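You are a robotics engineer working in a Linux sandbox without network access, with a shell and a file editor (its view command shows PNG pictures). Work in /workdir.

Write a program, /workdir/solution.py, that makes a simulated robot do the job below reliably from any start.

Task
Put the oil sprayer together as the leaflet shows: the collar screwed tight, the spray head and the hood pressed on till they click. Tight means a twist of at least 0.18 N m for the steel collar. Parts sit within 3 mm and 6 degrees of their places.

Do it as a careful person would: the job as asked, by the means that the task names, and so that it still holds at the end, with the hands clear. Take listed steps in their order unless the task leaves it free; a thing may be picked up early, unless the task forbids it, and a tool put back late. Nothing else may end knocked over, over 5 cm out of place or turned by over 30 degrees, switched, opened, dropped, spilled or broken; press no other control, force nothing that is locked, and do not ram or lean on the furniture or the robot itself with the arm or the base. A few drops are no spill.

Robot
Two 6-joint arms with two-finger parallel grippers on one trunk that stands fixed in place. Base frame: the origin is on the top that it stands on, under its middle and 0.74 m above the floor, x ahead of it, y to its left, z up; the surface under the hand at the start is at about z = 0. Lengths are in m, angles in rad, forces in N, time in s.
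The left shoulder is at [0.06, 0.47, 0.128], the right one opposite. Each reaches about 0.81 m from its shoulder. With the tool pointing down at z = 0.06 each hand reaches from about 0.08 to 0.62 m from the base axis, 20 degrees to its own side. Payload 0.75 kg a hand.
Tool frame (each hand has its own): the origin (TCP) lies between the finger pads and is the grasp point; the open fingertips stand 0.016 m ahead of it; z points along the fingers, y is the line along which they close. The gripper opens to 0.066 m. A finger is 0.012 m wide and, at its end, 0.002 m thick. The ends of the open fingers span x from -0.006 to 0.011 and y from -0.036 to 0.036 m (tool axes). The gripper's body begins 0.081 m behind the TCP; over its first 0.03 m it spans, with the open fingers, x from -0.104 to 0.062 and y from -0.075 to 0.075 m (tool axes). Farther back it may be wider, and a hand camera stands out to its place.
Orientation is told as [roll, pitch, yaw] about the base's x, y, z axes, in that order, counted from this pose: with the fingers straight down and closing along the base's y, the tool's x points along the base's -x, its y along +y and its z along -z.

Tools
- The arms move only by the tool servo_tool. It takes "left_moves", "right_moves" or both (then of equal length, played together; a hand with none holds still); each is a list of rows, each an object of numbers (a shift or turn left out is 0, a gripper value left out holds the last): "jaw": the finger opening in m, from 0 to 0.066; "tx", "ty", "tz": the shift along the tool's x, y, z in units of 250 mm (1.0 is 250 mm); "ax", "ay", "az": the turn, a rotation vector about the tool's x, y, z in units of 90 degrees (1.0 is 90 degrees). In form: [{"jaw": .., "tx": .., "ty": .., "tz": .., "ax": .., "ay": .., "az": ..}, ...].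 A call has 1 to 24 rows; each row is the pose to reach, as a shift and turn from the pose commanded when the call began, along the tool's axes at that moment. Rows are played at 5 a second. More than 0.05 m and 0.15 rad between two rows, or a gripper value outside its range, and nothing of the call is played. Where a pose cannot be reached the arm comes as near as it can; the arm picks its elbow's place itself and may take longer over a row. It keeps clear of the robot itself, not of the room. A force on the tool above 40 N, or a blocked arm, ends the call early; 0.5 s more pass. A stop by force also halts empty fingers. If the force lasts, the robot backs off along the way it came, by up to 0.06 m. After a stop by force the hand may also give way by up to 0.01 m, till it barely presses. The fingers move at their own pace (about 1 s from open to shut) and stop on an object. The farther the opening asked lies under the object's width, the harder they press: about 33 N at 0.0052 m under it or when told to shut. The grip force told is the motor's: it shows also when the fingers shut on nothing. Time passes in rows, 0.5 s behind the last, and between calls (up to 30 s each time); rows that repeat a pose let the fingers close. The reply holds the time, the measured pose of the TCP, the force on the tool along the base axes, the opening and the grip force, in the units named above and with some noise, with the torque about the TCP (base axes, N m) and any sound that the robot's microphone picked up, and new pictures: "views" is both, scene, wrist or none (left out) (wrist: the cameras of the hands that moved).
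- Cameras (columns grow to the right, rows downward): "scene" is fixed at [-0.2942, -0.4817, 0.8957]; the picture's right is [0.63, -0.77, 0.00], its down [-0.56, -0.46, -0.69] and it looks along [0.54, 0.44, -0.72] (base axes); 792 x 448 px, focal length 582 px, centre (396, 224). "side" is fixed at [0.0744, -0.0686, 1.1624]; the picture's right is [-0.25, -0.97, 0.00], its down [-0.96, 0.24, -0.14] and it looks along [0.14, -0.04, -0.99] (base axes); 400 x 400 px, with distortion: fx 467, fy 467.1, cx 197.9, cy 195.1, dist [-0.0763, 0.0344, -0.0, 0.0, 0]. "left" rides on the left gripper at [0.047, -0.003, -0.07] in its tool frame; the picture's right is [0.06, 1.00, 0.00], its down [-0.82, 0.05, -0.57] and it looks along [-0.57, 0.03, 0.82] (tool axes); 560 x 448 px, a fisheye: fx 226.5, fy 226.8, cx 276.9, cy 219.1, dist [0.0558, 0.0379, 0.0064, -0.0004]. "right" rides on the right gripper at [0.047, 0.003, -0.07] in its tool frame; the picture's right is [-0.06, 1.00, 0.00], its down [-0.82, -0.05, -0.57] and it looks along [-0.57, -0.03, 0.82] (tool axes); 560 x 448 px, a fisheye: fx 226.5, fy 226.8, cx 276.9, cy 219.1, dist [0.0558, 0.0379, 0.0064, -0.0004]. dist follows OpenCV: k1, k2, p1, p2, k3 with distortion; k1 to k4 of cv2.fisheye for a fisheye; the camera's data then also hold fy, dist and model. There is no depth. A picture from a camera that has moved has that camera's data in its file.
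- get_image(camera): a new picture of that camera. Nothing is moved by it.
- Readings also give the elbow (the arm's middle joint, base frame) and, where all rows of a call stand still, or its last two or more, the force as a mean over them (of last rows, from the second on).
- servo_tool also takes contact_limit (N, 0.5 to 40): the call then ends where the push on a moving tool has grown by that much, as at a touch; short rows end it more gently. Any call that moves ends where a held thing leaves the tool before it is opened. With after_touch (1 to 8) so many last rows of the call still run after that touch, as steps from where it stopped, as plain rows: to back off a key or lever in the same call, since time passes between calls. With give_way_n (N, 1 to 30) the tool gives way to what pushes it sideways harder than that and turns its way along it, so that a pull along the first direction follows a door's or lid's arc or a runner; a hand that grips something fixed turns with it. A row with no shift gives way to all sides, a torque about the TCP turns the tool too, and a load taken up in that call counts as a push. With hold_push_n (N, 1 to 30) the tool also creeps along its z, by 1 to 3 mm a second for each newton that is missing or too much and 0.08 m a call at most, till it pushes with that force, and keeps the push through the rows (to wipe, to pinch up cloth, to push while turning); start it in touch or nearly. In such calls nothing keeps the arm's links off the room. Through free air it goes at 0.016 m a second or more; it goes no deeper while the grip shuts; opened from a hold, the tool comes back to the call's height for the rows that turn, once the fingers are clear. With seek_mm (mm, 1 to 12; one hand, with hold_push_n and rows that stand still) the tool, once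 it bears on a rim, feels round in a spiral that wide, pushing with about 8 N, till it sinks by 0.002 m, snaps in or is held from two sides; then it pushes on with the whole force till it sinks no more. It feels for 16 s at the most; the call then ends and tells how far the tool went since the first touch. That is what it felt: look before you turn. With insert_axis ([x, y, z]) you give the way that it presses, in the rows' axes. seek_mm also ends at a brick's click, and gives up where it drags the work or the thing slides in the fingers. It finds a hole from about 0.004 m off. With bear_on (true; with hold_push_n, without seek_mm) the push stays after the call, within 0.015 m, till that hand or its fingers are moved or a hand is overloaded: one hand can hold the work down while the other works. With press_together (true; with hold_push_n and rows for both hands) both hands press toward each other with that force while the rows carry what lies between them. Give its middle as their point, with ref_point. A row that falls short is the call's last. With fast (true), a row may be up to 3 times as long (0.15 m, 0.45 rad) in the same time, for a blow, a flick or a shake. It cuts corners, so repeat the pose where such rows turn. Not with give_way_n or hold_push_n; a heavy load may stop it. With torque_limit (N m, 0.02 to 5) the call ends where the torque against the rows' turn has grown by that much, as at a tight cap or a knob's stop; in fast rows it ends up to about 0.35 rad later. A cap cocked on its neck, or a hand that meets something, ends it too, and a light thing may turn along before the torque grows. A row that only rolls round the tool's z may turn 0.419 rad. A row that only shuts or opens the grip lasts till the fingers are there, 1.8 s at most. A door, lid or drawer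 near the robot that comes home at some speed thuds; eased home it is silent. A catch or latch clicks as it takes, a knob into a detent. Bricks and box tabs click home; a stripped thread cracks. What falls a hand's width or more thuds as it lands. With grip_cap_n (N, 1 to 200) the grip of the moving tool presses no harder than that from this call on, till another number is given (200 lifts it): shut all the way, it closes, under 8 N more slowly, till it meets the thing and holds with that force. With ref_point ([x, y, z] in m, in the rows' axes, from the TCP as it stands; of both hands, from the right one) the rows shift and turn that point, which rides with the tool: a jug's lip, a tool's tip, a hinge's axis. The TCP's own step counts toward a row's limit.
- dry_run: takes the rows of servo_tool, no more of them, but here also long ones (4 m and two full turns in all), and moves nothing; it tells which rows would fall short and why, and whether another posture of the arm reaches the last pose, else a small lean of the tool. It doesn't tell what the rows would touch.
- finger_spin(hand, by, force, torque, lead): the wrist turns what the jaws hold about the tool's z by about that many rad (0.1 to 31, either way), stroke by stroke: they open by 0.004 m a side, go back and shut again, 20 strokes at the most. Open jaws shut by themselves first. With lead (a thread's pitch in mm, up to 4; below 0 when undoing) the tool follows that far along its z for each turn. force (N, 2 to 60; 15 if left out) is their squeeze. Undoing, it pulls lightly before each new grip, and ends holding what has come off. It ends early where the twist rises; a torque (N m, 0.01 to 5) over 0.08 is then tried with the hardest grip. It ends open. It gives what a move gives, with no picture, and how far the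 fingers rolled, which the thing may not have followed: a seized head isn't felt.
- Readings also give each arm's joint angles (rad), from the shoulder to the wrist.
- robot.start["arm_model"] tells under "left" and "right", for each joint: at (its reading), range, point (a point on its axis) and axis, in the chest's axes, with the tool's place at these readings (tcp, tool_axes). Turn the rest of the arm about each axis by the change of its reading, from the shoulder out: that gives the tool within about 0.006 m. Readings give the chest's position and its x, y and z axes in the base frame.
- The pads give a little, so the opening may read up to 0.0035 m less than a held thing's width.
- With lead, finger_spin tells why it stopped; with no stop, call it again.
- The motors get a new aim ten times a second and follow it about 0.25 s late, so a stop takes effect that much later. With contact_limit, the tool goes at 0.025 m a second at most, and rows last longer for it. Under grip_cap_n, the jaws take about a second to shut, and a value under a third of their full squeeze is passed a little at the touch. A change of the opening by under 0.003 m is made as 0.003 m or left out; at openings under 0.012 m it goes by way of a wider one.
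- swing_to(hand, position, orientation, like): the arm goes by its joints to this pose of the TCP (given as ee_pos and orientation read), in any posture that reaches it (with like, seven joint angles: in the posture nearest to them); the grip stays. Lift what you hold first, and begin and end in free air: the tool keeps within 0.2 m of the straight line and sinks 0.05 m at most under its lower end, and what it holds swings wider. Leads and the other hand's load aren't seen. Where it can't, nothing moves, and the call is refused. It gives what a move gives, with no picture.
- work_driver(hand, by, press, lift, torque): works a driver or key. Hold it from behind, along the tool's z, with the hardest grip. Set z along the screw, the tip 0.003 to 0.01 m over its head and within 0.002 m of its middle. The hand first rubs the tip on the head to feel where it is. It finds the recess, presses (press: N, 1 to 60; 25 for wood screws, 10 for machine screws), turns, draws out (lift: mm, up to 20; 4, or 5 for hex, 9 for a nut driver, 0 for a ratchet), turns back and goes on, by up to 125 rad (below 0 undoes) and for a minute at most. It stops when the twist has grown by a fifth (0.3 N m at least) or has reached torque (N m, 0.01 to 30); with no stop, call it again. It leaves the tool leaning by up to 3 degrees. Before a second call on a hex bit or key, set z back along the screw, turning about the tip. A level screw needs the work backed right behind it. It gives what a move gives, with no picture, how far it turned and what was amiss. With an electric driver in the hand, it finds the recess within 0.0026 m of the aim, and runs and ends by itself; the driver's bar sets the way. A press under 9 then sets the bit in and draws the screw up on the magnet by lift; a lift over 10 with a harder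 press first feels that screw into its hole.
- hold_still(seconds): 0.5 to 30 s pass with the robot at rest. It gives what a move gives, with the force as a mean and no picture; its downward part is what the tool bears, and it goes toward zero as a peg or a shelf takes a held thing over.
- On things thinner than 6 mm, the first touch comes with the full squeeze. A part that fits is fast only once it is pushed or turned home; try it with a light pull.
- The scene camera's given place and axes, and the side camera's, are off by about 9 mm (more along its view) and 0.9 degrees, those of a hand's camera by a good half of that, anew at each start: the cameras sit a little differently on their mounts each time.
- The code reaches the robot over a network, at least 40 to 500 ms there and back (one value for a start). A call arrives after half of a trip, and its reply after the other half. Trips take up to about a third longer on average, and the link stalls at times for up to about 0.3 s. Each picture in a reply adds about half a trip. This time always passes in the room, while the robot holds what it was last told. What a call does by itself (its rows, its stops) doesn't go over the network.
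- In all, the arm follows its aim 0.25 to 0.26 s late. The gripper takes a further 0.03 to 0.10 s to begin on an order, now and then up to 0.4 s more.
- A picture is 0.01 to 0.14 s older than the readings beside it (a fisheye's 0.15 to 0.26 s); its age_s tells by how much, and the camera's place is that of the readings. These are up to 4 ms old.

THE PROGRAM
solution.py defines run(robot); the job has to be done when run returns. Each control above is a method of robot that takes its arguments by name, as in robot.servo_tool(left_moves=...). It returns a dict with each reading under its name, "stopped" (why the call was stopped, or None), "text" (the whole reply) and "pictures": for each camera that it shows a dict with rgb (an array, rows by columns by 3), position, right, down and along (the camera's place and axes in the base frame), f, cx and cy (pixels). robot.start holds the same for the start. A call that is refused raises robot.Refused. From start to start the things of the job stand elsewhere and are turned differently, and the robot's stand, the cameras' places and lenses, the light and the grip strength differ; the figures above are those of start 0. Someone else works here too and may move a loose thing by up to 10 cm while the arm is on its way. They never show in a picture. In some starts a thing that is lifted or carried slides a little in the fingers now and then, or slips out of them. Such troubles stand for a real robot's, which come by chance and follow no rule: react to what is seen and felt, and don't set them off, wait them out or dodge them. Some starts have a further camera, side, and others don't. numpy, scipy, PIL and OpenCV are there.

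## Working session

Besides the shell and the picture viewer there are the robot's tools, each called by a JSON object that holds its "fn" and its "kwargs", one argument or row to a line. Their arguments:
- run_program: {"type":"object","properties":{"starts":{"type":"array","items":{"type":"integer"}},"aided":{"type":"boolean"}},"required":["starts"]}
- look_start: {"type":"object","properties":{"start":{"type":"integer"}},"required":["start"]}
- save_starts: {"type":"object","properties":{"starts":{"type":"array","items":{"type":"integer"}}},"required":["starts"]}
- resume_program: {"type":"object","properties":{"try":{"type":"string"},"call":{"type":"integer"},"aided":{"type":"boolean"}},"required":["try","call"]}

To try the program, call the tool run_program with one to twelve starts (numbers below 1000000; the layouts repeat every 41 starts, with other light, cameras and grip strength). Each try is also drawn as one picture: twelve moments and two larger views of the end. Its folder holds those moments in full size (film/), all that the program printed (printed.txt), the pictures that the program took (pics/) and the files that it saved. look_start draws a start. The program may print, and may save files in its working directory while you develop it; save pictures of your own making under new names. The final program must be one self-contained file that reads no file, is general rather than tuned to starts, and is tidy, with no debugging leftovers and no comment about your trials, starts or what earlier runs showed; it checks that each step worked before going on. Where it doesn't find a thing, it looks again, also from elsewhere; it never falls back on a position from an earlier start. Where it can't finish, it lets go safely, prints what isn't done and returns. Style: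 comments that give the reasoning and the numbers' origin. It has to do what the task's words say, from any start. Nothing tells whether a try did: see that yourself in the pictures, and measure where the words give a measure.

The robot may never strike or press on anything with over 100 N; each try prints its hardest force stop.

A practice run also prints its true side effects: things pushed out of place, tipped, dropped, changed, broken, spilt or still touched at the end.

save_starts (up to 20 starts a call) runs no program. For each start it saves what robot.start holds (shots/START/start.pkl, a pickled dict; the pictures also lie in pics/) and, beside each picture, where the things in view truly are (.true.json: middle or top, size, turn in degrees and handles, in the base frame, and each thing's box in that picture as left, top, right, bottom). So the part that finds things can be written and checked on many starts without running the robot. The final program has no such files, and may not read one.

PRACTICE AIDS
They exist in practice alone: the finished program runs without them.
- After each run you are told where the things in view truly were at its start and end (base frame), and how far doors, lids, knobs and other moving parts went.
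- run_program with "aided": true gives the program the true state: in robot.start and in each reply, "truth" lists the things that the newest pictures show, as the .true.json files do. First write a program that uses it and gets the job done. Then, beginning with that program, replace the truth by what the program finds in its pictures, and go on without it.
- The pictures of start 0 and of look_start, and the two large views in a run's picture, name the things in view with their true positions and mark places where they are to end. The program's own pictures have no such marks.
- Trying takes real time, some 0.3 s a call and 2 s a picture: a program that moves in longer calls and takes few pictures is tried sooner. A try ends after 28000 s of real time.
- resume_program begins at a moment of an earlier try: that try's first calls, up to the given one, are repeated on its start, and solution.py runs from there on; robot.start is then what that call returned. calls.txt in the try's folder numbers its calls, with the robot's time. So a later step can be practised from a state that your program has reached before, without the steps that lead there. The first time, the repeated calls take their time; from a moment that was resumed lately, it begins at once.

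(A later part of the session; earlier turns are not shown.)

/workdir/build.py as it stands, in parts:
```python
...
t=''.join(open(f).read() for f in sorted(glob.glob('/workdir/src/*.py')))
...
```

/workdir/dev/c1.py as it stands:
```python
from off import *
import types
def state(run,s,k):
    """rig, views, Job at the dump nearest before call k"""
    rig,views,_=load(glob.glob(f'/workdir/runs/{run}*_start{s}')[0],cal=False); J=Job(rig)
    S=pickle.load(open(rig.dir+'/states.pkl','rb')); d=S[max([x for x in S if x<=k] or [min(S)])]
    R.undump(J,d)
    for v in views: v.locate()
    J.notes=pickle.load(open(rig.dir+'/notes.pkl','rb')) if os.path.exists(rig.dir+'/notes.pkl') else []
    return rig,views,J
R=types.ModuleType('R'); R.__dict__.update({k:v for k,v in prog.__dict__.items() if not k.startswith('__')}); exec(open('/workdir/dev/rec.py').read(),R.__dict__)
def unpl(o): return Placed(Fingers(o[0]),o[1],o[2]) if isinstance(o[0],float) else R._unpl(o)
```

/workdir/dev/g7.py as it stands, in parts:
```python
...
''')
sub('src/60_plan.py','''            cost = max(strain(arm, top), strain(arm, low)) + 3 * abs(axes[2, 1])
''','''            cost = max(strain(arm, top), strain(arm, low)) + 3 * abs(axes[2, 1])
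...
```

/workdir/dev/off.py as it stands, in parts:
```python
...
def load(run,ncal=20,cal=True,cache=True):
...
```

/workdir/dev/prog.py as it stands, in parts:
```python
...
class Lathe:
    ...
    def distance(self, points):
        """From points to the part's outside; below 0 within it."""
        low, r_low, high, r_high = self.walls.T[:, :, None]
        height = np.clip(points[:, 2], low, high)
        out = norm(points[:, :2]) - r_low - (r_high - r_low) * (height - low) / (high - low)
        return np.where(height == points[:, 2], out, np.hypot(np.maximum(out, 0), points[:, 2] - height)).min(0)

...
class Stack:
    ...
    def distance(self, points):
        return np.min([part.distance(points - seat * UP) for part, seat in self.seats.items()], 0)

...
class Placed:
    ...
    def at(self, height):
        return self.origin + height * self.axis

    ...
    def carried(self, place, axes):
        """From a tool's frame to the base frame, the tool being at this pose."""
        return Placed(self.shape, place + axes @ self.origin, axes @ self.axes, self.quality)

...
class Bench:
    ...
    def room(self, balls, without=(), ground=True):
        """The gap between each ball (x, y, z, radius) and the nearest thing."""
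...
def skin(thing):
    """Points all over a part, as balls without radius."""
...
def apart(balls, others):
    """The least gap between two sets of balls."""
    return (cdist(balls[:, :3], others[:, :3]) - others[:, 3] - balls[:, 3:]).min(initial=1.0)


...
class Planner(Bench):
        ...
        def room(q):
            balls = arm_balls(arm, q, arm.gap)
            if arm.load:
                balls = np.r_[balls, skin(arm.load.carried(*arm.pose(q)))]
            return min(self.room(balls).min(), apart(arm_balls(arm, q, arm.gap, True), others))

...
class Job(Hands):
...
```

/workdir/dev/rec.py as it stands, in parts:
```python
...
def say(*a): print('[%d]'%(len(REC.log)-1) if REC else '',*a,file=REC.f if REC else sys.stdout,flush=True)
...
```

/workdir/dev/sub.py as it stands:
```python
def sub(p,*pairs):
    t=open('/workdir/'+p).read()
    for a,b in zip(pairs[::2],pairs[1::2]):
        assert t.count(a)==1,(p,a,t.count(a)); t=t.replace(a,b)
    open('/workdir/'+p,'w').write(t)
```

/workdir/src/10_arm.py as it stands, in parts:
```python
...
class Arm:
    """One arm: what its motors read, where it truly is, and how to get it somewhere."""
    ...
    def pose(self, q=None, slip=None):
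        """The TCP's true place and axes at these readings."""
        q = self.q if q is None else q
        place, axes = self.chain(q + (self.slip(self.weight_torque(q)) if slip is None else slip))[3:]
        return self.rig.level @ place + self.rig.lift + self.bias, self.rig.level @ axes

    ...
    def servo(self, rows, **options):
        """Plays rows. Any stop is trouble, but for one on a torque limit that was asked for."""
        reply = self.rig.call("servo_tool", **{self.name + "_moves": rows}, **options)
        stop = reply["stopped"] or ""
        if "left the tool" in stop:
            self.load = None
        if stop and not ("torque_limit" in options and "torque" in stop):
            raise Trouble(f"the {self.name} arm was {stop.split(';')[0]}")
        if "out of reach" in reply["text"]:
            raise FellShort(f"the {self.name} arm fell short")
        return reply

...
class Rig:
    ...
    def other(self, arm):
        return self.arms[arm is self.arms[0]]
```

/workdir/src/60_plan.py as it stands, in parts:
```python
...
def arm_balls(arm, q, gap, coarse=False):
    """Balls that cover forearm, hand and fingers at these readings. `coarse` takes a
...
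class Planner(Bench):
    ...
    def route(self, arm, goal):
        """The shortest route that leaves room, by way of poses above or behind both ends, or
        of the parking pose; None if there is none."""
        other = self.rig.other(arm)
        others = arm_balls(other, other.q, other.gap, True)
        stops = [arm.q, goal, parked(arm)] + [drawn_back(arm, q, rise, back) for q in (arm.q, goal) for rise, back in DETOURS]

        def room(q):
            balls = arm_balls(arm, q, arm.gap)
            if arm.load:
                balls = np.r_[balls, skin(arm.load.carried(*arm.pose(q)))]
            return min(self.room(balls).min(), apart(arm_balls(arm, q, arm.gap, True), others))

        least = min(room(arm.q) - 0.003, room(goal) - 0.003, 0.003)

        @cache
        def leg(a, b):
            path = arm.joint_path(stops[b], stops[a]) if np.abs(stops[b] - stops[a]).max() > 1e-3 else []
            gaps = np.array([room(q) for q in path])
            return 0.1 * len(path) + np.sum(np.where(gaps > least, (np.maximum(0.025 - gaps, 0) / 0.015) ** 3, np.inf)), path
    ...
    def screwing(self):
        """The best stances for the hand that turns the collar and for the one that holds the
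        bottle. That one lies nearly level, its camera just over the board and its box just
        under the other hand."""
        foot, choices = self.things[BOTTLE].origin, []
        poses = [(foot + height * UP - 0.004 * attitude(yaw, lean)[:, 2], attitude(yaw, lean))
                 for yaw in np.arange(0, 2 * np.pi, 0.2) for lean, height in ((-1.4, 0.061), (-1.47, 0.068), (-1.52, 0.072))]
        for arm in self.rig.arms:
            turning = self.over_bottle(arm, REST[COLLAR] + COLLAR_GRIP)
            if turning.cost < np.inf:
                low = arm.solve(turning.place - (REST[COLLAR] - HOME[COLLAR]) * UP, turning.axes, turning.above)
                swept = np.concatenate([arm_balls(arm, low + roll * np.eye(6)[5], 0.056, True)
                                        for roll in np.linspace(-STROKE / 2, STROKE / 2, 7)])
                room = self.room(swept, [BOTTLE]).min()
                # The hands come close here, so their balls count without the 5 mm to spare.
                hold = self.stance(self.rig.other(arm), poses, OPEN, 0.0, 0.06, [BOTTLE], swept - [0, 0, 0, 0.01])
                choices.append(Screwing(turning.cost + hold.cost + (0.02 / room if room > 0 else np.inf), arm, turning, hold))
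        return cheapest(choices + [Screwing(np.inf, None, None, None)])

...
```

```bash
cd /workdir/dev; python3 - <<'E'
from sub import sub
sub('src/60_plan.py','''        others = arm_balls(other, other.q, other.gap, True)
        stops =''','''        others = arm_balls(other, other.q, other.gap, True)
        if other.load:
            # A touch would knock the part out of the other hand, and it may have swung: so it
            # counts as thick all along as at its widest, and 5 mm more.
            held = other.load.carried(*other.pose())
            others = np.r_[others, [np.r_[held.at(height), held.shape.part.radius + 0.005]
                                    for height in np.linspace(0, held.shape.length, 9)]]
        stops =''')
sub('src/10_arm.py','''        if "left the tool" in stop:
            self.load = None
''','''        for arm in self.rig.arms:
            if f"({arm.name} hand): the held thing left" in stop:
                arm.load = None
''')
E
cd ..; grep -h "left the tool" runs/*/out.txt runs/*/printed.txt | sed 's/.*stopped in/stopped in/; s/row [0-9]*/row N/; s/;.*//' | sort | uniq -c; grep -h -o "stopped=stopped[^;]*" runs/0[23]*/out.txt | sed 's/[0-9.]\+/N/g' | sort | uniq -c; cat dev/off.py
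```

```text
      1 stopped in row N (left hand)': 'the held thing left the tool
      1 stopped in row N (left hand): the held thing left the tool
      1 stopped in row N (left hand): the held thing left the tool.
      2 stopped in row N (right hand)': 'the held thing left the tool
     10 stopped in row N (right hand): the held thing left the tool
      6 stopped in row N (right hand): the held thing left the tool.
      2 stopped=stopped in row N (left hand): it sank and bears again, or is held from two sides
     67 stopped=stopped in row N (left hand): the torque grew by the amount asked
      1 stopped=stopped in row N (right hand): the force on the tool passed its limit at N N (the readings are from after the stop)
      5 stopped=stopped in row N (right hand): the held thing left the tool
     40 stopped=stopped in row N (right hand): the torque grew by the amount asked
import sys,pickle,json,glob,os,re
sys.path.insert(0,'/workdir/dev'); sys.path.insert(0,'/workdir')
from prog import *
import prog; prog.say=print; prog.note=prog.st=prog.dump=lambda *a,**k:None
from PIL import Image
np.set_printoptions(precision=4,suppress=True,linewidth=200)
class Fake:
    def __init__(s,start): s.start=start
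def truth(start):
    d={}
    for f in glob.glob(f'/workdir/shots/{start if start<60 else start%41}/pics/*.true.json'):
        for t in json.load(open(f))['things']: d[t['name'].split()[-1]]=t
    return d
def load(run,ncal=20,cal=True,cache=True):
    if not run.startswith('/'): run=glob.glob(f'/workdir/runs/{run}*')[0]
    log=pickle.load(open(run+'/log.pkl','rb'))
    if isinstance(log[0],dict): log=[('x',{},r) for r in log]
    if 'arm_model' not in log[0][2]: log.insert(0,('start',{},pickle.load(open('/workdir/shots/'+run.split('start')[-1]+'/start.pkl','rb'))))
    rig=Rig(Fake(log[0][2])); views=[]
    for k,(n,kw,r) in enumerate(log[1:],1):
        if 'left_ee_pos' in r:
            rig.reply=r
            for a in rig.arms: a.read()
        for a in rig.arms:
            if a.name in r.get('pictures',{}):
                v=View(a,r['pictures'][a.name]); v.k=k; v.both=[(b.q.copy(),b.gap) for b in rig.arms]; views.append(v)
    pts=None
    if cal:
        f=run+'/cal.pkl'
        if cache and os.path.exists(f):
            st,pts=pickle.load(open(f,'rb'))
            for a,s in zip(rig.arms,st): a.errors,a.mount=s
        else:
            pts=calibrate(rig.arms,views[:ncal]); pickle.dump(([(a.errors,a.mount) for a in rig.arms],pts),open(f,'wb'))
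        for v in views: v.locate()
    rig.log=log; rig.start=int(run.split('start')[-1]); rig.dir=run
    return rig,views,pts
def circle(c,r,axis=UP,n=48):
    axis=unit(np.asarray(axis,float)); a=unit(cross(axis,np.array([0.3,0.9,0.1]))); b=cross(axis,a); t=np.linspace(0,2*np.pi,n+1)[:,None]
    return np.asarray(c)+r*(a*np.cos(t)+b*np.sin(t))
def crop(view,pt,half,size=300,curves=(),gain=1.0):
    """crop of +-half px about the projection of pt with curves drawn"""
    c=view.project(np.asarray(pt,float)); s=size/(2*half)
    M=np.array([[s,0,size/2-0.5-s*c[0]],[0,s,size/2-0.5-s*c[1]]])
    im=cv2.warpAffine(view.rgb,M,(size,size),flags=cv2.INTER_CUBIC)
    if gain!=1: im=np.clip(im*float(gain),0,255).astype('u1')
    cols=[(255,0,0),(0,0,255),(0,200,0),(255,0,255),(0,200,200)]
    for k,cu in enumerate(curves):
        p=view.project(cu)*s+M[:,2]
        for x in p: cv2.circle(im,(int(x[0]*16),int(x[1]*16)),10,cols[k%5],-1,cv2.LINE_AA,4)
    return im
def show(ims,cols,out='/workdir/v.png',labels=None):
    from mont import mont
    mont([Image.fromarray(i) for i in ims],out,cols,labels)
def rect(view,o,ex,ey,xr,yr,s=4,step=10,gain=1.0,gamma=1.0,curves=()):
    """picture on the plane o+x*ex+y*ey (mm ranges), s px per mm"""
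    x=np.arange(xr[0]*s,xr[1]*s)/s; y=np.arange(yr[0]*s,yr[1]*s)/s
    P=view.project(o+x[None,:,None]/1000*ex+y[:,None,None]/1000*ey).astype('f4')
    im=cv2.remap(view.rgb,P[...,0],P[...,1],cv2.INTER_CUBIC)
    im=np.clip(255*(im/255.*gain)**gamma,0,255).astype('u1')
    if step:
        for gx in range(int(np.ceil(xr[0]/step))*step,int(xr[1]),step):
            cv2.putText(im,str(gx),(int((gx-xr[0])*s)-8,im.shape[0]-4),0,0.33,(255,255,0))
            for gy in range(int(np.ceil(yr[0]/step))*step,int(yr[1]),step):
                cv2.circle(im,(int((gx-xr[0])*s),int((gy-yr[0])*s)),1,(255,0,0) if gx and gy else (0,255,255),-1)
        for gy in range(int(np.ceil(yr[0]/step))*step,int(yr[1]),step): cv2.putText(im,str(gy),(0,int((gy-yr[0])*s)+3),0,0.33,(255,255,0))
    return im
def other_pose(rig,v):
    i=1-rig.arms.index(v.arm); return rig.arms[i].pose(v.both[i][0])
NAMES=dict(bottle=BOTTLE,tube=FILTER,pump=PUMP,collar=COLLAR,head=HEAD,hood=HOOD)
def true_pose(t,part):
    c=np.array(t['centre']); tilt=t['tilt']
    if part is PUMP and tilt>45: return [resting(part,LYING,np.r_[c[:2],0.012],np.radians(t['yaw'])+k*np.pi/2) for k in range(4)]
    axes=ry(np.pi if tilt>135 else 0)
    return [Placed(part,c-part.length/2*axes[:,2],axes)]
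def best_views(views,p,n=8):
    sc=[sample(v.free,v.project(p)[None,None])[0,0]/norm(v.centre-p) for v in views]
    return [views[i] for i in np.argsort(sc)[::-1][:n] if sc[i]>0]
def outline_pts(th,v,step=0.002):
    p,a,ins=th.shape.outline(th.local(v.centre),step); p=th.origin+p@th.axes.T
    return [p[ins!=0],p[ins==0]]
def draw(th,v,size=200,half=None):
    L=getattr(th.shape,'length',0.15); c=th.at(L/2) if hasattr(th.shape,'length') else th.origin
    d=norm(c-v.centre); half=half or 227*(0.55*np.hypot(L,2*getattr(th.shape,'radius',0.03))+0.006)/d
    return crop(v,c,half,size,outline_pts(th,v,half*d/227/14))
SURV=[0,1,6,9,10,14,15,26,27,28,34,38]
def surv(s): return load(f'/workdir/runs/010_start{s}')
```

View /workdir/runs/038_start181/film.png

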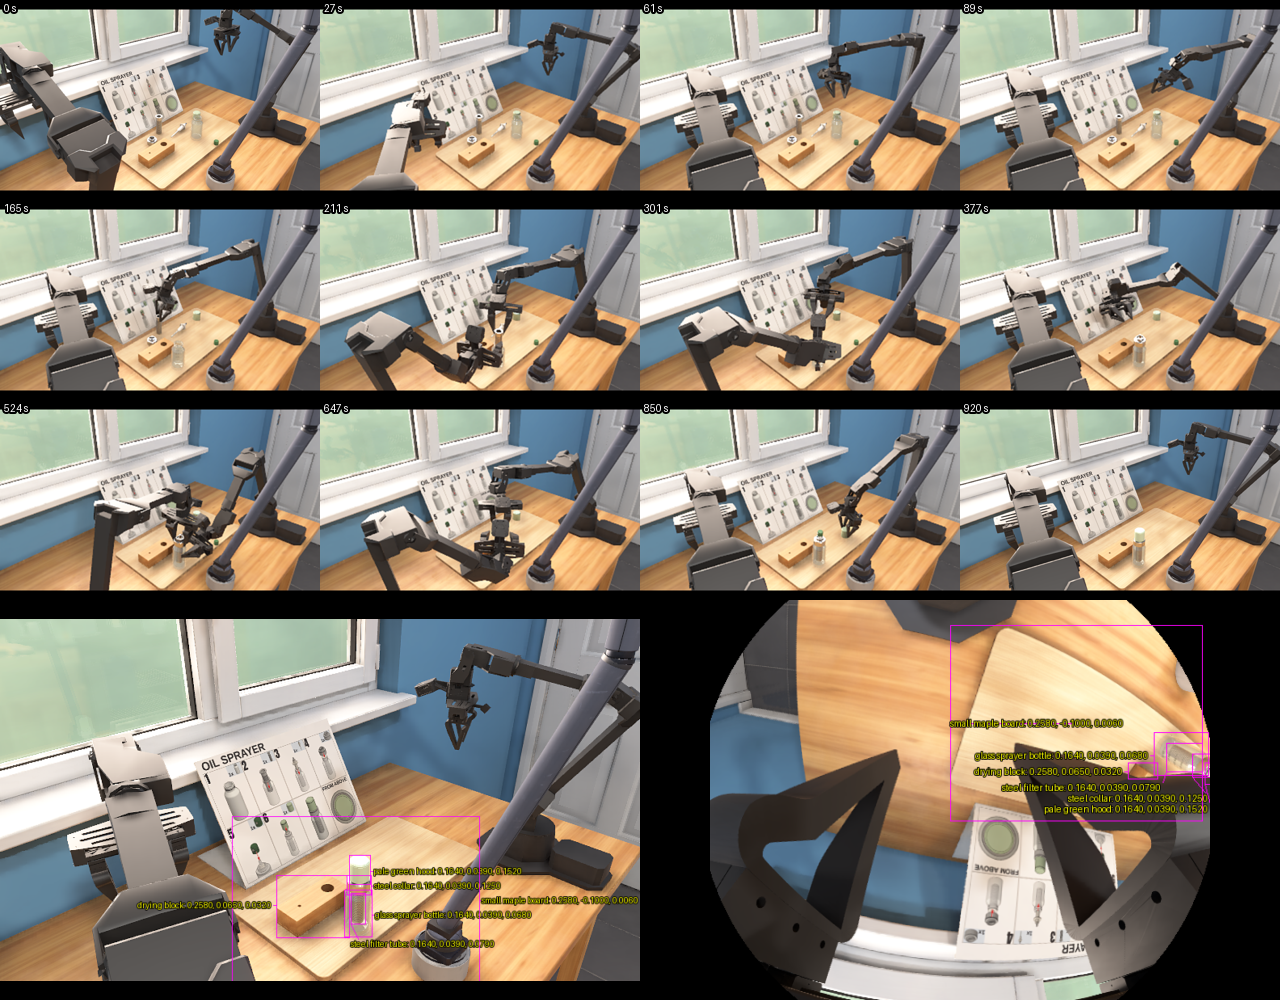

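```bash
cd /workdir; cat build.py; cat > dev/audit.py <<'E'

import inspect
JOB=[None]
_init=Job.__init__
def _i(s,rig): _init(s,rig); JOB[0]=s
Job.__init__=_i
_follow=Arm.follow
def _f(arm,path):
    J=JOB[0]; who=inspect.stack()[1].function
    if J and J.leaflet and who in('travel','survey') and len(path):
        other=J.rig.other(arm); ob=arm_balls(other,other.q,other.gap); best={}
        qs=[arm.q]+list(path); qs=[a+s*(b-a) for a,b in zip(qs,qs[1:]) for s in (0.5,1)]
        for i,q in enumerate(qs):
            b=arm_balls(arm,q,arm.gap)
            if arm.load: b=np.r_[b,skin(arm.load.carried(*arm.pose(q)))]
            g={t.shape.name:(t.distance(b[:,:3])-b[:,3]).min() for t in J.things.values()}
            g['arm']=apart(b,ob); g['room']=J.room(b,list(J.things),ground=False).min()
            if other.load: g['load']=(other.load.carried(*other.pose()).distance(b[:,:3])-b[:,3]).min()
            for k,v in g.items():
                if v<best.get(k,(1,))[0]: best[k]=(v,i)
        close={k:'%.0fmm@%d/%d'%(v*1000,i,len(qs)) for k,(v,i) in best.items() if v<0.010 and 1<i<len(qs)-5}
        if close: say('CLOSE',who,arm.name,close)
    return _follow(arm,path)
Arm.follow=_f
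E
cat dev/main.py; head -c 300 dev/fault.py; python3 build.py dev/rec.py dev/audit.py dev/main.py; python3 -c "import solution"
```

```text
"""python3 build.py [run:call] [tail.py ...]: concatenates src/ (and dev tails) into solution.py; no arguments: the final program"""
import glob,sys
t=''.join(open(f).read() for f in sorted(glob.glob('/workdir/src/*.py')))
open('/workdir/dev/prog.py','w').write(t)
args=sys.argv[1:]
if args:
    rp=None
    if ':' in args[0]: a,b=args.pop(0).split(':'); rp=(a,int(b))
    t+=f'\nREPLAY={rp!r}\n'
else: t=''.join(l for l in t.splitlines(True) if not l.rstrip().endswith('#dev'))
for a in args: t+='\n'+open(a).read()
open('/workdir/solution.py','w').write(t.rstrip('\n')+'\n')
compile(t,'s','exec')
run=recorded(run)

# practice only: drops parts on purpose, to try the recovery
_take=Job.take; _rng=None; _left=None
def take(self,carry):
    global _rng,_left
    if _rng is None:
        _rng=np.random.default_rng(int(REC.start['pictures']['scene']['rgb'].sum())); _left=[FILTER]+[PARTS[k] for k in _rng.choice([2,
```

{"fn": "run_program", "kwargs": {
  "starts": [180,181,182,141,183,184,185]
}}

```text
start 180: the program ran to its end; ended at 643 s after 263 calls; force stops 0; side effects: none; picture: runs/041_start180/film.png
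truly, at the start (base frame, m): glass sprayer bottle middle [0.264, -0.022, 0.068], turned -51.0 degrees; steel filter tube middle [0.386, 0.112, 0.059], turned 100.0 degrees; white spray pump middle [0.34, 0.14, 0.023], turned 162.0 degrees; steel collar middle [0.38, -0.005, 0.027], turned -27.0 degrees; green spray head middle [0.165, -0.145, 0.022], turned 139.0 degrees; pale green hood middle [0.416, -0.115, 0.032], turned 16.0 degrees; drying block middle [0.285, 0.158, 0.032], turned -87.0 degrees; small maple board middle [0.293, -0.006, 0.006], turned -87.0 degrees; oil sprayer leaflet middle [0.57, -0.023, 0.133], turned -92.0 degrees
truly, at the end (base frame, m): glass sprayer bottle middle [0.266, -0.025, 0.068], turned -52.0 degrees; steel filter tube middle [0.266, -0.025, 0.079], turned 69.0 degrees; white spray pump middle [0.266, -0.025, 0.098], turned 23.0 degrees; steel collar middle [0.266, -0.025, 0.125], turned -7.0 degrees; green spray head middle [0.266, -0.025, 0.157], turned 3.0 degrees; pale green hood middle [0.266, -0.025, 0.152], turned 61.0 degrees; drying block middle [0.285, 0.159, 0.032], turned -87.0 degrees
The oil sprayer is put together.

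start 181: the program ran to its end; ended at 864 s after 353 calls; force stops 0; side effects: none; picture: runs/041_start181/film.png
truly, at the start (base frame, m): glass sprayer bottle middle [0.22, -0.149, 0.068], turned 113.0 degrees; steel filter tube middle [0.366, -0.056, 0.059], turned -174.0 degrees; white spray pump middle [0.307, -0.13, 0.023], turned 2.0 degrees; steel collar middle [0.334, 0.02, 0.027], turned 37.0 degrees; green spray head middle [0.129, -0.172, 0.022], turned 101.0 degrees; pale green hood middle [0.319, -0.281, 0.032], turned 161.0 degrees; small maple board middle [0.258, -0.1, 0.006], turned -90.0 degrees
truly, at the end (base frame, m): glass sprayer bottle middle [0.157, 0.044, 0.068], turned 35.0 degrees; steel filter tube middle [0.156, 0.044, 0.079], turned -115.0 degrees; white spray pump middle [0.156, 0.044, 0.098], turned -164.0 degrees; steel collar middle [0.157, 0.044, 0.125], turned 10.0 degrees; green spray head middle [0.156, 0.044, 0.157], turned 125.0 degrees; pale green hood middle [0.157, 0.044, 0.152], turned 176.0 degrees; small maple board middle [0.258, -0.1, 0.006], turned -90.0 degrees; drying block middle [0.258, 0.065, 0.032], turned -90.0 degrees
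Trouble: the collar is not seen on the bottle.
Trouble: the spray head is not seen at its place.
The oil sprayer is put together.

start 182: the program ran to its end; ended at 739 s after 295 calls; force stops 0; side effects: none; picture: runs/041_start182/film.png
truly, at the start (base frame, m): glass sprayer bottle middle [0.268, -0.1, 0.068], turned -90.0 degrees; steel filter tube middle [0.365, -0.006, 0.059], turned -45.0 degrees; white spray pump middle [0.384, -0.148, 0.024], turned 106.0 degrees; steel collar middle [0.373, -0.219, 0.027], turned -54.0 degrees; green spray head middle [0.217, -0.041, 0.022], turned 70.0 degrees; pale green hood middle [0.358, -0.287, 0.032], turned -101.0 degrees; drying block middle [0.308, 0.065, 0.032], turned -90.0 degrees; small maple board middle [0.308, -0.1, 0.006], turned -90.0 degrees; oil sprayer leaflet middle [0.571, -0.088, 0.133], turned -90.0 degrees
truly, at the end (base frame, m): glass sprayer bottle middle [0.209, 0.019, 0.068], turned -70.0 degrees; steel filter tube middle [0.209, 0.02, 0.079], turned -18.0 degrees; white spray pump middle [0.209, 0.02, 0.098], turned -140.0 degrees; steel collar middle [0.209, 0.019, 0.125], turned 177.0 degrees; green spray head middle [0.208, 0.02, 0.157], turned 130.0 degrees; pale green hood middle [0.209, 0.019, 0.152], turned -58.0 degrees; small maple board middle [0.308, -0.1, 0.006], turned -90.0 degrees; drying block middle [0.308, 0.065, 0.032], turned -90.0 degrees
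The oil sprayer is put together.

start 141: the program ran to its end; ended at 678 s after 307 calls; force stops 0; side effects: none; picture: runs/041_start141/film.png
truly, at the start (base frame, m): glass sprayer bottle middle [0.268, -0.1, 0.068], turned -90.0 degrees; steel filter tube middle [0.365, -0.006, 0.059], turned -45.0 degrees; white spray pump middle [0.384, -0.148, 0.024], turned 106.0 degrees; steel collar middle [0.373, -0.219, 0.027], turned -54.0 degrees; green spray head middle [0.217, -0.041, 0.022], turned 70.0 degrees; pale green hood middle [0.358, -0.287, 0.032], turned -101.0 degrees; drying block middle [0.308, 0.065, 0.032], turned -90.0 degrees; small maple board middle [0.308, -0.1, 0.006], turned -90.0 degrees; oil sprayer leaflet middle [0.571, -0.088, 0.133], turned -90.0 degrees
truly, at the end (base frame, m): glass sprayer bottle middle [0.212, 0.021, 0.068], turned -74.0 degrees; steel filter tube middle [0.212, 0.022, 0.079], turned -44.0 degrees; white spray pump middle [0.211, 0.021, 0.098], turned -141.0 degrees; steel collar middle [0.212, 0.021, 0.125], turned -168.0 degrees; green spray head middle [0.211, 0.021, 0.157], turned 130.0 degrees; pale green hood middle [0.212, 0.021, 0.152], turned -57.0 degrees; small maple board middle [0.308, -0.1, 0.006], turned -90.0 degrees; drying block middle [0.308, 0.065, 0.032], turned -90.0 degrees
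The oil sprayer is put together.

start 183: the program ran to its end; ended at 974 s after 330 calls; force stops 0; side effects: none; picture: runs/041_start183/film.png
truly, at the start (base frame, m): glass sprayer bottle middle [0.27, -0.06, 0.068], turned -91.0 degrees; steel filter tube middle [0.368, 0.062, 0.059], turned 121.0 degrees; white spray pump middle [0.384, 0.161, 0.024], turned -161.0 degrees; steel collar middle [0.386, -0.18, 0.027], turned 72.0 degrees; green spray head middle [0.171, 0.01, 0.022], turned -141.0 degrees; pale green hood middle [0.354, -0.023, 0.032], turned -97.0 degrees; drying block middle [0.308, 0.165, 0.032], turned -90.0 degrees; small maple board middle [0.308, 0.0, 0.006], turned -90.0 degrees; oil sprayer leaflet middle [0.572, -0.021, 0.133], turned -88.0 degrees
truly, at the end (base frame, m): glass sprayer bottle middle [0.265, -0.028, 0.068], turned -104.0 degrees; steel filter tube middle [0.264, -0.029, 0.079], turned 105.0 degrees; white spray pump middle [0.264, -0.029, 0.098], turned 16.0 degrees; steel collar middle [0.265, -0.028, 0.125], turned 77.0 degrees; green spray head middle [0.264, -0.029, 0.157], turned 159.0 degrees; pale green hood middle [0.265, -0.028, 0.152], turned -83.0 degrees; drying block middle [0.308, 0.165, 0.032], turned -90.0 degrees
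Trouble: the bottle is not seen at its place.
The oil sprayer is put together.

start 184: the program ran to its end; ended at 717 s after 309 calls; force stops 0; side effects: none; picture: runs/041_start184/film.png
truly, at the start (base frame, m): glass sprayer bottle middle [0.261, -0.009, 0.068], turned 105.0 degrees; steel filter tube middle [0.308, 0.175, 0.064], turned -90.0 degrees; white spray pump middle [0.344, 0.295, 0.024], turned -4.0 degrees; steel collar middle [0.407, 0.074, 0.027], turned -107.0 degrees; green spray head middle [0.18, -0.093, 0.022], turned 22.0 degrees; pale green hood middle [0.339, 0.071, 0.032], turned -97.0 degrees; drying block middle [0.308, 0.215, 0.032], turned -90.0 degrees; small maple board middle [0.308, 0.05, 0.006], turned -90.0 degrees; oil sprayer leaflet middle [0.577, 0.05, 0.133], turned -88.0 degrees
truly, at the end (base frame, m): glass sprayer bottle middle [0.264, -0.007, 0.068], turned 105.0 degrees; steel filter tube middle [0.264, -0.007, 0.079], turned -121.0 degrees; white spray pump middle [0.263, -0.007, 0.098], turned -162.0 degrees; steel collar middle [0.264, -0.007, 0.125], turned -26.0 degrees; green spray head middle [0.263, -0.007, 0.157], turned 67.0 degrees; pale green hood middle [0.264, -0.007, 0.152], turned -105.0 degrees; drying block middle [0.308, 0.215, 0.032], turned -90.0 degrees; small maple board middle [0.308, 0.05, 0.006], turned -90.0 degrees
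Trouble: the hood is not seen at its place.
The oil sprayer is put together.

start 185: the program ran to its end; ended at 759 s after 296 calls; force stops 0; side effects: none; picture: runs/041_start185/film.png
truly, at the start (base frame, m): glass sprayer bottle middle [0.318, -0.05, 0.068], turned -90.0 degrees; steel filter tube middle [0.452, 0.094, 0.059], turned 77.0 degrees; white spray pump middle [0.416, -0.033, 0.023], turned 57.0 degrees; steel collar middle [0.333, -0.267, 0.027], turned 42.0 degrees; green spray head middle [0.274, -0.212, 0.022], turned -176.0 degrees; pale green hood middle [0.43, -0.261, 0.032], turned -125.0 degrees; drying block middle [0.358, 0.115, 0.032], turned -90.0 degrees; small maple board middle [0.358, -0.05, 0.006], turned -90.0 degrees; oil sprayer leaflet middle [0.621, -0.055, 0.133], turned -93.0 degrees
truly, at the end (base frame, m): glass sprayer bottle middle [0.263, -0.04, 0.068], turned -94.0 degrees; steel filter tube middle [0.263, -0.04, 0.079], turned 57.0 degrees; white spray pump middle [0.263, -0.04, 0.098], turned -150.0 degrees; steel collar middle [0.263, -0.04, 0.125], turned 103.0 degrees; green spray head middle [0.263, -0.04, 0.157], turned -160.0 degrees; pale green hood middle [0.263, -0.04, 0.152], turned -109.0 degrees; drying block middle [0.358, 0.115, 0.032], turned -90.0 degrees
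The oil sprayer is put together.
```

```bash
cd /workdir; python3 build.py; grep -H -E "CLOSE|TROUBLE|settle failed" runs/041_*/out.txt | cut -c6-; sed -n '/mount collar/,/screw cost/p' runs/041_start181/out.txt | cut -c1-190
```

```text
041_start141/out.txt:[86] settle failed [-0.3796 -1.4789  0.3402 -1.3167  1.2406 -1.1362]
041_start141/out.txt:[167] settle failed [  0.3028   0.4179  -2.0236 -11.6409   4.0604   0.9002]
041_start141/out.txt:[198] settle failed [-0.9265  0.2417 -1.2139 -8.1279 -0.2584  1.6166]
041_start141/out.txt:[288] settle failed [ -0.1144  -0.5561  -2.8657 -18.268    2.4911  -0.6051]
041_start141/out.txt:[294] settle failed [  0.0796  -0.3534   0.6278 -26.0712   8.1223  -0.8777]
041_start180/out.txt:[72] settle failed [-1.0392  1.2986 -2.2165 11.4523  5.9297  4.3225]
041_start181/out.txt:[160] TROUBLE the collar is not seen on the bottle
041_start181/out.txt:[254] TROUBLE the spray head is not seen at its place
041_start182/out.txt:[106] settle failed [ 0.8036  0.8411  0.8478  1.6269 -8.2667 -0.5028]
041_start182/out.txt:[132] settle failed [ 0.6594  0.7187  1.5731 -4.5998 -6.534  -0.3151]
041_start182/out.txt:[273] settle failed [ 0.6536  0.7853  2.4078 -8.7025 -1.4008  7.1699]
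041_start182/out.txt:[279] settle failed [ -0.2408  -0.1515   2.6251 -26.7894   3.3965  -7.0865]
041_start183/out.txt:[86] settle failed [-0.4269 -0.7289 -3.2431 -4.5664  0.9399 -1.7482]
041_start183/out.txt:[164] settle failed [ -0.3944  -0.8954  -0.2619 -26.3576  12.7308  -2.544 ]
041_start183/out.txt:[180] TROUBLE the bottle is not seen at its place
041_start184/out.txt:[73] settle failed [ -0.401   -0.5429   3.1056 -18.2915 -11.368    0.214 ]
041_start184/out.txt:[228] TROUBLE the hood is not seen at its place
041_start184/out.txt:[298] settle failed [-0.3093  0.5745  2.1867 -6.6286 10.2645  2.4501]
041_start185/out.txt:[87] settle failed [-0.3866  0.3124 -3.8978 -1.9457 -2.5702  0.9251]
041_start185/out.txt:[165] settle failed [  0.2577  -0.5978  -2.3327 -21.5519  10.4618  -0.0705]
041_start185/out.txt:[234] settle failed [ 0.9191 -0.3798  0.5443 -0.0328 -2.7008 -4.1274]
041_start185/out.txt:[283] settle failed [ 0.0818  0.1502  1.2324 17.2831 -4.85   -1.6926]
[132] mount collar cost 1.7 left 0.0135 [ 0.  0. -1.]
[136] down collar q 0.24 [0.5 0.6 1. ] tilt 0.0
[138] down collar q 0.25 [-0.  -0.   0.1] tilt 0.0
[140] gripped left p [339.2  19.8  38.5] gap 42.6
[142] lookouts 1.4 2.8 cost 6.5 6.3
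[144] sight bottle q 0.18 [0.8 1.  0.9] tilt 0.1
[148] sight bottle q 0.21 [-1.   0.4  1.9] tilt 0.4
[148] fingers [ 0.8 -1.2 -2.6]
[148] watch2 collar q 0.21 [-2.   0.5  0.5] tilt 2.1
[148] neck q 0.10 [-0.  0.  0.]
[149] lower 0.149 [  0.9  -0.2 148.6] [ 2.3 -6.3  1.1]
[150] poised [ -0.2   0.3 146.8]
[151] sight bottle q 0.20 [-0.6  0.4  2.1] tilt 0.3
[151] fingers [-0. -0.  0.]
[151] watch1 collar q 0.19 [-0. -0.  0.] tilt 0.0
[151] off 0.5
[151] poised [ -0.3   0.3 146.9]
[152] lower 0.136 [  0.9  -1.3 137.3] [ 1.8 -8.1  4. ]
[153] lower 0.122 [ -1.4   0.6 121.4] [-1.2  3.7 -4.2]
[154] poised [  0.   -0.1 120. ]
[155] lower 0.109 [ -0.1   0.1 109.2] [-0.4  3.2 -3.2]
[156] lower 0.104 [  1.4  -0.5 105. ] [ 2.2 -6.9  2. ]
[159] sight bottle q 0.03 [-2.  -3.9  3.4] tilt 0.3
[160] sight bottle q 0.05 [-1.4 -2.2  1. ] tilt 0.4
[160] TROUBLE the collar is not seen on the bottle
[205] search hood merit 0.520 ('standing', array([ 0.3208, -0.2819,  0.0325]), 0.49, dict_values([]))
[205] search spray head merit 0.399 ('standing', array([ 0.1301, -0.1722,  0.022 ]), 0.32, dict_values([]))
[205] search bottle merit 0.107 ('standing', array([0.1569, 0.041 , 0.0855]), 0.15, dict_values([0.0, 0.02, 0.027, 0.1045]))
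[205] search collar merit 0.008 ('lying', array([ 0.1402, -0.1573,  0.0338]), 0.05, dict_values([]))
[205] on bottle collar 0.1045 False
[205] bottle [(np.float64(6.1), None), (np.float64(10.3), array([ 0.1622, -0.0287])), (np.float64(10.2), array([0.1618, 0.0118])), (np.float64(9.9), array([0.1641, 0.0489])), (np.float64(11.
[205] screw cost 3.4 left [0.1562 0.0371 0.0842] [ 0.1697  0.9842 -0.0508]
```

```bash
cd /workdir; cat dev/c3.py; python3 dev/sum.py 041; for s in 181 183 184; do echo == $s; grep -B7 -A9 "TROUBLE.*not seen at" runs/041_start$s/out.txt | cut -c1-190; done
```

```text
"""c3.py RUN START:call[,call] ... : draws the held part's fits noted at these calls, upright"""
from c1 import *
ims=[];lab=[]
for a in sys.argv[2:]:
    s,ks=a.split(':'); rig,views,J=state(sys.argv[1],s,999)
    for k in map(int,ks.split(',')):
        for kk,tag,name,seen,was,others,n in J.notes:
            if kk==k and tag.startswith('watch'):
                th=unpl(seen); b=unpl(others[1])
                for v in [v for v in views if v.k<=k][-max(n,1):]:
                    v.locate(); v.free
                    sg=[x for x in J.notes if x[0]==v.k and x[1]=='sight'][0]; s0,s1=unpl(sg[4]),unpl(sg[3]); v.centre=v.centre+s0.at(s0.shape.length)-s1.at(s0.shape.length)
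                    ims.append(crop(v,th.origin,227*float(os.environ.get("W",0.04))/norm(v.centre-th.origin),390,[np.concatenate(outline_pts(th,v,0.003)),np.concatenate(outline_pts(b,v,0.003))],1.3)[::-1,::-1].copy()); lab.append(f'{s} {k} {tag} {name[:6]} {th.quality:.2f}')
show(ims,4,labels=lab)
start141 min sight [0.07, 0.11, 0.12] over ['0.22'] 
   filter: w0.27/0.7 L-0 sf off0.9 L-5(22N) L+3 L+1 L+0 L+0 L+1 
   pump: w0.28/1.3 L-1 off0.5 L+0 L+2 L-1 L-0 L+0 L+1 L+0 
   collar: w0.20/0.5 neck0.17[-0.6,-0.3,0.,] L-5 off1.0 sf L-3(17N) L+0 L-1 L+0 sf stop@12.61 t0.08 t0.11 t0.19 t0.18 t0.18 t0.2 t0.24 t0.15 t0.26 t0.28 t0.3 t0.3 t0.4 t0.41 t0.49 
   spray: w0.24/3.1 off0.5 L+1(15N) P12T@137.8 
   hood: w0.26/0.5 L-5(21N) sf off1.1 sf L-2 L+2 L-3(22N) P12T@121.2
start180 min sight [0.07, 0.08, 0.13] over ['0.17'] 
   filter: w0.25/0.6 L-2 sf off0.5 L+1 L+1 L-1 L-0 L-0 L+1 
   pump: w0.24/0.5 L-1 off0.3 L-1 L+1 L-1 L-0 L+0 L+1 L+0 
   collar: w0.25/2.3 neck0.10[0.9,-0.2,0.,] L-2 off0.4 L+3 L+0 L-2 L+1 stop@12.64 t0.24 t0.46 
   spray: w0.22/0.1 L-3(24N) off0.6 L+2 L+1 P12T@134.7 
   hood: w0.29/0.0 L-2 off0.4 L+0 L-2 L+3 L+2 P12T@119.8
start181 min sight [0.03, 0.05, 0.07] over ['0.12'] 
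   filter: w0.28/0.9 L-3 off0.8 L+3 L+1 L+0 L-1 L+1 L-1 
   pump: w0.18/1.3 L-1 off0.6 L+1 L-2 L+1 L+0 L-0 L-0 L-1 
   collar: w0.21/2.1 neck0.10[-0.,0.,0.] L-0 off0.5 L+1 L-1 L+0 L+1 
   ![160] TROUBLE the collar is not seen on the bottle stop@12.83 t0.17 t0.26 t0.33 t0.37 t0.37 t0.41 t0.4 t0.5 
   spray: 
   ![254] TROUBLE the spray head is not seen at its place 
   spray: w0.20/1.3 L-0 off0.4 L+1 P12T@136.7 
   hood: w0.23/1.2 L-1 off0.1 L+3 L-2 L+2 P12T@121.2
start182 min sight [0.05, 0.1, 0.1] over ['0.16'] 
   filter: w0.24/0.5 L-1 off0.6 L-3 L-1 L+1 L+0 L-0 
   pump: sf w0.23/17.5 L-4 off0.4 L+0 L+2 L-1 L+2 sf L+1 L-0 L-0 
   collar: w0.19/1.0 neck0.15[0.,-0.4,0.,] L+0 off0.3 L-1 L+1(18N) L+0 L+0 stop@12.67 t0.16 t0.34 t0.49 
   spray: w0.29/1.4 off0.3 L+0(15N) P12T@135.5 
   hood: w0.33/1.9 L-5 sf off1.1 sf L+2 L-1 L-1 P12T@121.1
start183 min sight [0.06, 0.07, 0.1] over ['0.23'] 
   filter: w0.25/10.6 L-3(22N) sf off0.3 L-4(30N) L+4 L+2 L-0(16N) L-1 L+2(16N) 
   pump: w0.28/0.2 L-2 off0.1 L+0 L-1 L+0 L+1 L-2 L+0 L-0 
   collar: w0.13/6.4 neck0.16[-0.4,-0.2,0.,] L-3(17N) off1.2 sf L+3 L+0 L-1 L+1 
   ![180] TROUBLE the bottle is not seen at its place stop@12.63 t0.19 t0.31 t0.37 t0.41 t0.5 
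   spray: w0.24/1.3 L-1 off0.4 L+1 P12T@135.5 
   hood: w0.29/0.4 L-2 off0.1 L-1 L-2 L+2(16N) P12T@120.1
start184 min sight [0.05, 0.09, 0.13] over ['0.19'] 
   filter: w0.30/0.4 off0.8 sf L-1(19N) L+1 L-1 L-0(18N) L+2 L-2 
   pump: w0.27/0.9 L-1 off0.3 L-2 L+1 L+2 L-0 L+0 L+1 L-1 
   collar: w0.20/0.9 neck0.14[0.7,-0.3,0.,] L+1 off0.6 L-0(17N) L-1 L+2 L+2 stop@12.73 t0.15 t0.35 t0.42 t0.53 
   spray: w0.20/0.1 L-0(18N) off0.3 L-0 P12T@136.5 
   hood: 
   ![228] TROUBLE the hood is not seen at its place 
   hood: w0.28/0.7 L-2 off0.9 sf L-2 L-0 L+0 P12T@122.
start185 min sight [0.09, 0.09, 0.13] over ['0.14'] 
   filter: w0.26/0.6 sf off0.4 L-2 L+1 L+0 L+3(15N) L-3 L+1 
   pump: w0.20/0.9 L-2 off0.4 L+0 L+1 L+0 L-0 L-0 L+1 L+0 
   collar: w0.16/3.6 neck0.12[0.5,-0.5,0.,] off1.1 sf L+3 L+1 L-3 L+3 L+1 stop@12.65 t0.27 t0.3 t0.36 t0.34 t0.42 t0.46 
   spray: sf w0.19/2.2 L-4(17N) off0.4 L+2(16N) P12T@137.3 
   hood: w0.28/0.7 L-3 off1.1 sf L-2 L+1(18N) L+0 P12T@121.4
== 181
[241] twist 0.37
[242] twist 0.37
[243] twist 0.41
[244] twist 0.4
[245] twist 0.5
[250] mount spray head cost 1.6 right 0.0125 [-0.1736  0.     -0.9848]
[254] down spray head q 0.03 [-1.2  0.   0. ] tilt 0.0
[254] TROUBLE the spray head is not seen at its place
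[295] search hood merit 0.557 ('standing', array([ 0.3199, -0.2813,  0.0334]), 0.51, dict_values([]))
[295] search spray head merit 0.409 ('standing', array([ 0.1566, -0.0985,  0.0221]), 0.32, dict_values([]))
[295] search bottle merit 0.081 ('standing', array([0.1576, 0.0417, 0.0851]), 0.15, dict_values([0.0, 0.02, 0.027, 0.0985]))
[295] bottle [(np.float64(2.9), None), (np.float64(7.2), array([ 0.1622, -0.0087])), (np.float64(6.8), array([0.1641, 0.0289])), (np.float64(7.5), array([ 0.1918, -0.0382])), (np.float64(7.3
[295] mount spray head cost 1.7 right 0.0125 [ 0.1736  0.     -0.9848]
[298] down spray head q 0.25 [ 1.  -1.5  0.6] tilt 0.0
[300] down spray head q 0.27 [-0.2  0.2  0.3] tilt 0.0
[302] gripped right p [ 159.3 -103.4   35.3] gap 19.7
[304] lookouts 3.8 5.4 cost 6.3 5.3
== 183
[168] poised [  0.2   0.1 120.5]
[169] lower 0.109 [ -0.5  -0.8 107.6] [-1.4 -1.  -2.7]
[170] lower 0.104 [  0.7   0.4 104.9] [3.5 5.8 1.8]
[173] sight bottle q 0.06 [-0.8  0.5  2. ] tilt 0.4
[174] sight bottle q 0.11 [-1.9 -2.3  0. ] tilt 0.2
[174] screw cost 3.0 right [ 0.2691 -0.0361  0.0842] [ 0.4679 -0.8823 -0.0508]
[180] sight bottle q 0.07 [-4.9 -0.6  5.2] tilt 0.1
[180] TROUBLE the bottle is not seen at its place
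[225] search hood merit 0.610 ('standing', array([ 0.3538, -0.028 ,  0.0325]), 0.55, dict_values([]))
[225] search spray head merit 0.433 ('standing', array([0.1709, 0.0082, 0.0217]), 0.33, dict_values([]))
[225] search bottle merit 0.134 ('standing', array([ 0.2621, -0.0341,  0.0852]), 0.2, dict_values([0.0, 0.02, 0.027, 0.1045]))
[225] search collar merit 0.019 ('lying', array([ 0.1691, -0.0127,  0.0218]), 0.12, dict_values([]))
[225] on bottle collar 0.1045 False
[225] bottle [(np.float64(7.3), None), (np.float64(10.6), array([0.2622, 0.0013])), (np.float64(10.9), array([ 0.2282, -0.0282])), (np.float64(10.9), array([0.2322, 0.0313])), (np.float64(11
[225] screw cost 4.0 right [ 0.2603 -0.0305  0.0842] [ 0.4679 -0.8823 -0.0508]
[230] sight bottle q 0.13 [-1.  -0.6  1.5] tilt 0.0
[232] holds left p [260.5 -29.6  82.1] gap 49.8
== 184
[218] lower 0.143 [  1.    0.1 142.6] [1.9 4.7 0.6]
[219]    #219 servo_tool stopped=None  {'heard': 'snap'}
[219] press 12 True [  0.6  -0.4 136.5] [ 1.1  3.6 -0.9]
[222] sight bottle q 0.14 [-1.1 -1.9  1.6] tilt 0.8
[223] sight bottle q 0.16 [ 0.2 -1.3  1.6] tilt 0.0
[223] mount hood cost 1.3 left 0.02 [-0.1736  0.     -0.9848]
[228] down hood q 0.05 [ 2.2 -5.7  0. ] tilt 0.0
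[228] TROUBLE the hood is not seen at its place
[272] search hood merit 0.527 ('standing', array([ 0.3709, -0.0173,  0.0333]), 0.48, dict_values([]))
[272] search bottle merit 0.094 ('standing', array([ 0.2703, -0.0052,  0.0906]), 0.13, dict_values([0.0, 0.02, 0.027, 0.0985, 0.1355]))
[272] bottle [(np.float64(1.3), None), (np.float64(4.7), array([0.2222, 0.0088])), (np.float64(4.9), array([ 0.2624, -0.0006])), (np.float64(4.7), array([ 0.2218, -0.0318])), (np.float64(4.6
[272] mount hood cost 1.3 right 0.02 [ 0.1736  0.     -0.9848]
[276] down hood q 0.39 [0.  0.6 0.5] tilt 0.0
[278] down hood q 0.36 [-0.2  0.1 -0.3] tilt 0.0
[280] gripped right p [374.2 -18.9  43.3] gap 35.9
[282] lookouts 4.2 5.2 cost 6.2 4.9
[285] sight bottle q 0.21 [-1.4 -3.4  0.7] tilt 0.3
```

```bash
cd /workdir; rm -rf dev/src_041; cp -r src dev/src_041; python3 build.py dev/rec.py dev/audit.py dev/main.py; df -h /workdir | tail -1
```

```text
/dev/vda        252G   16G   66G  20% /
```

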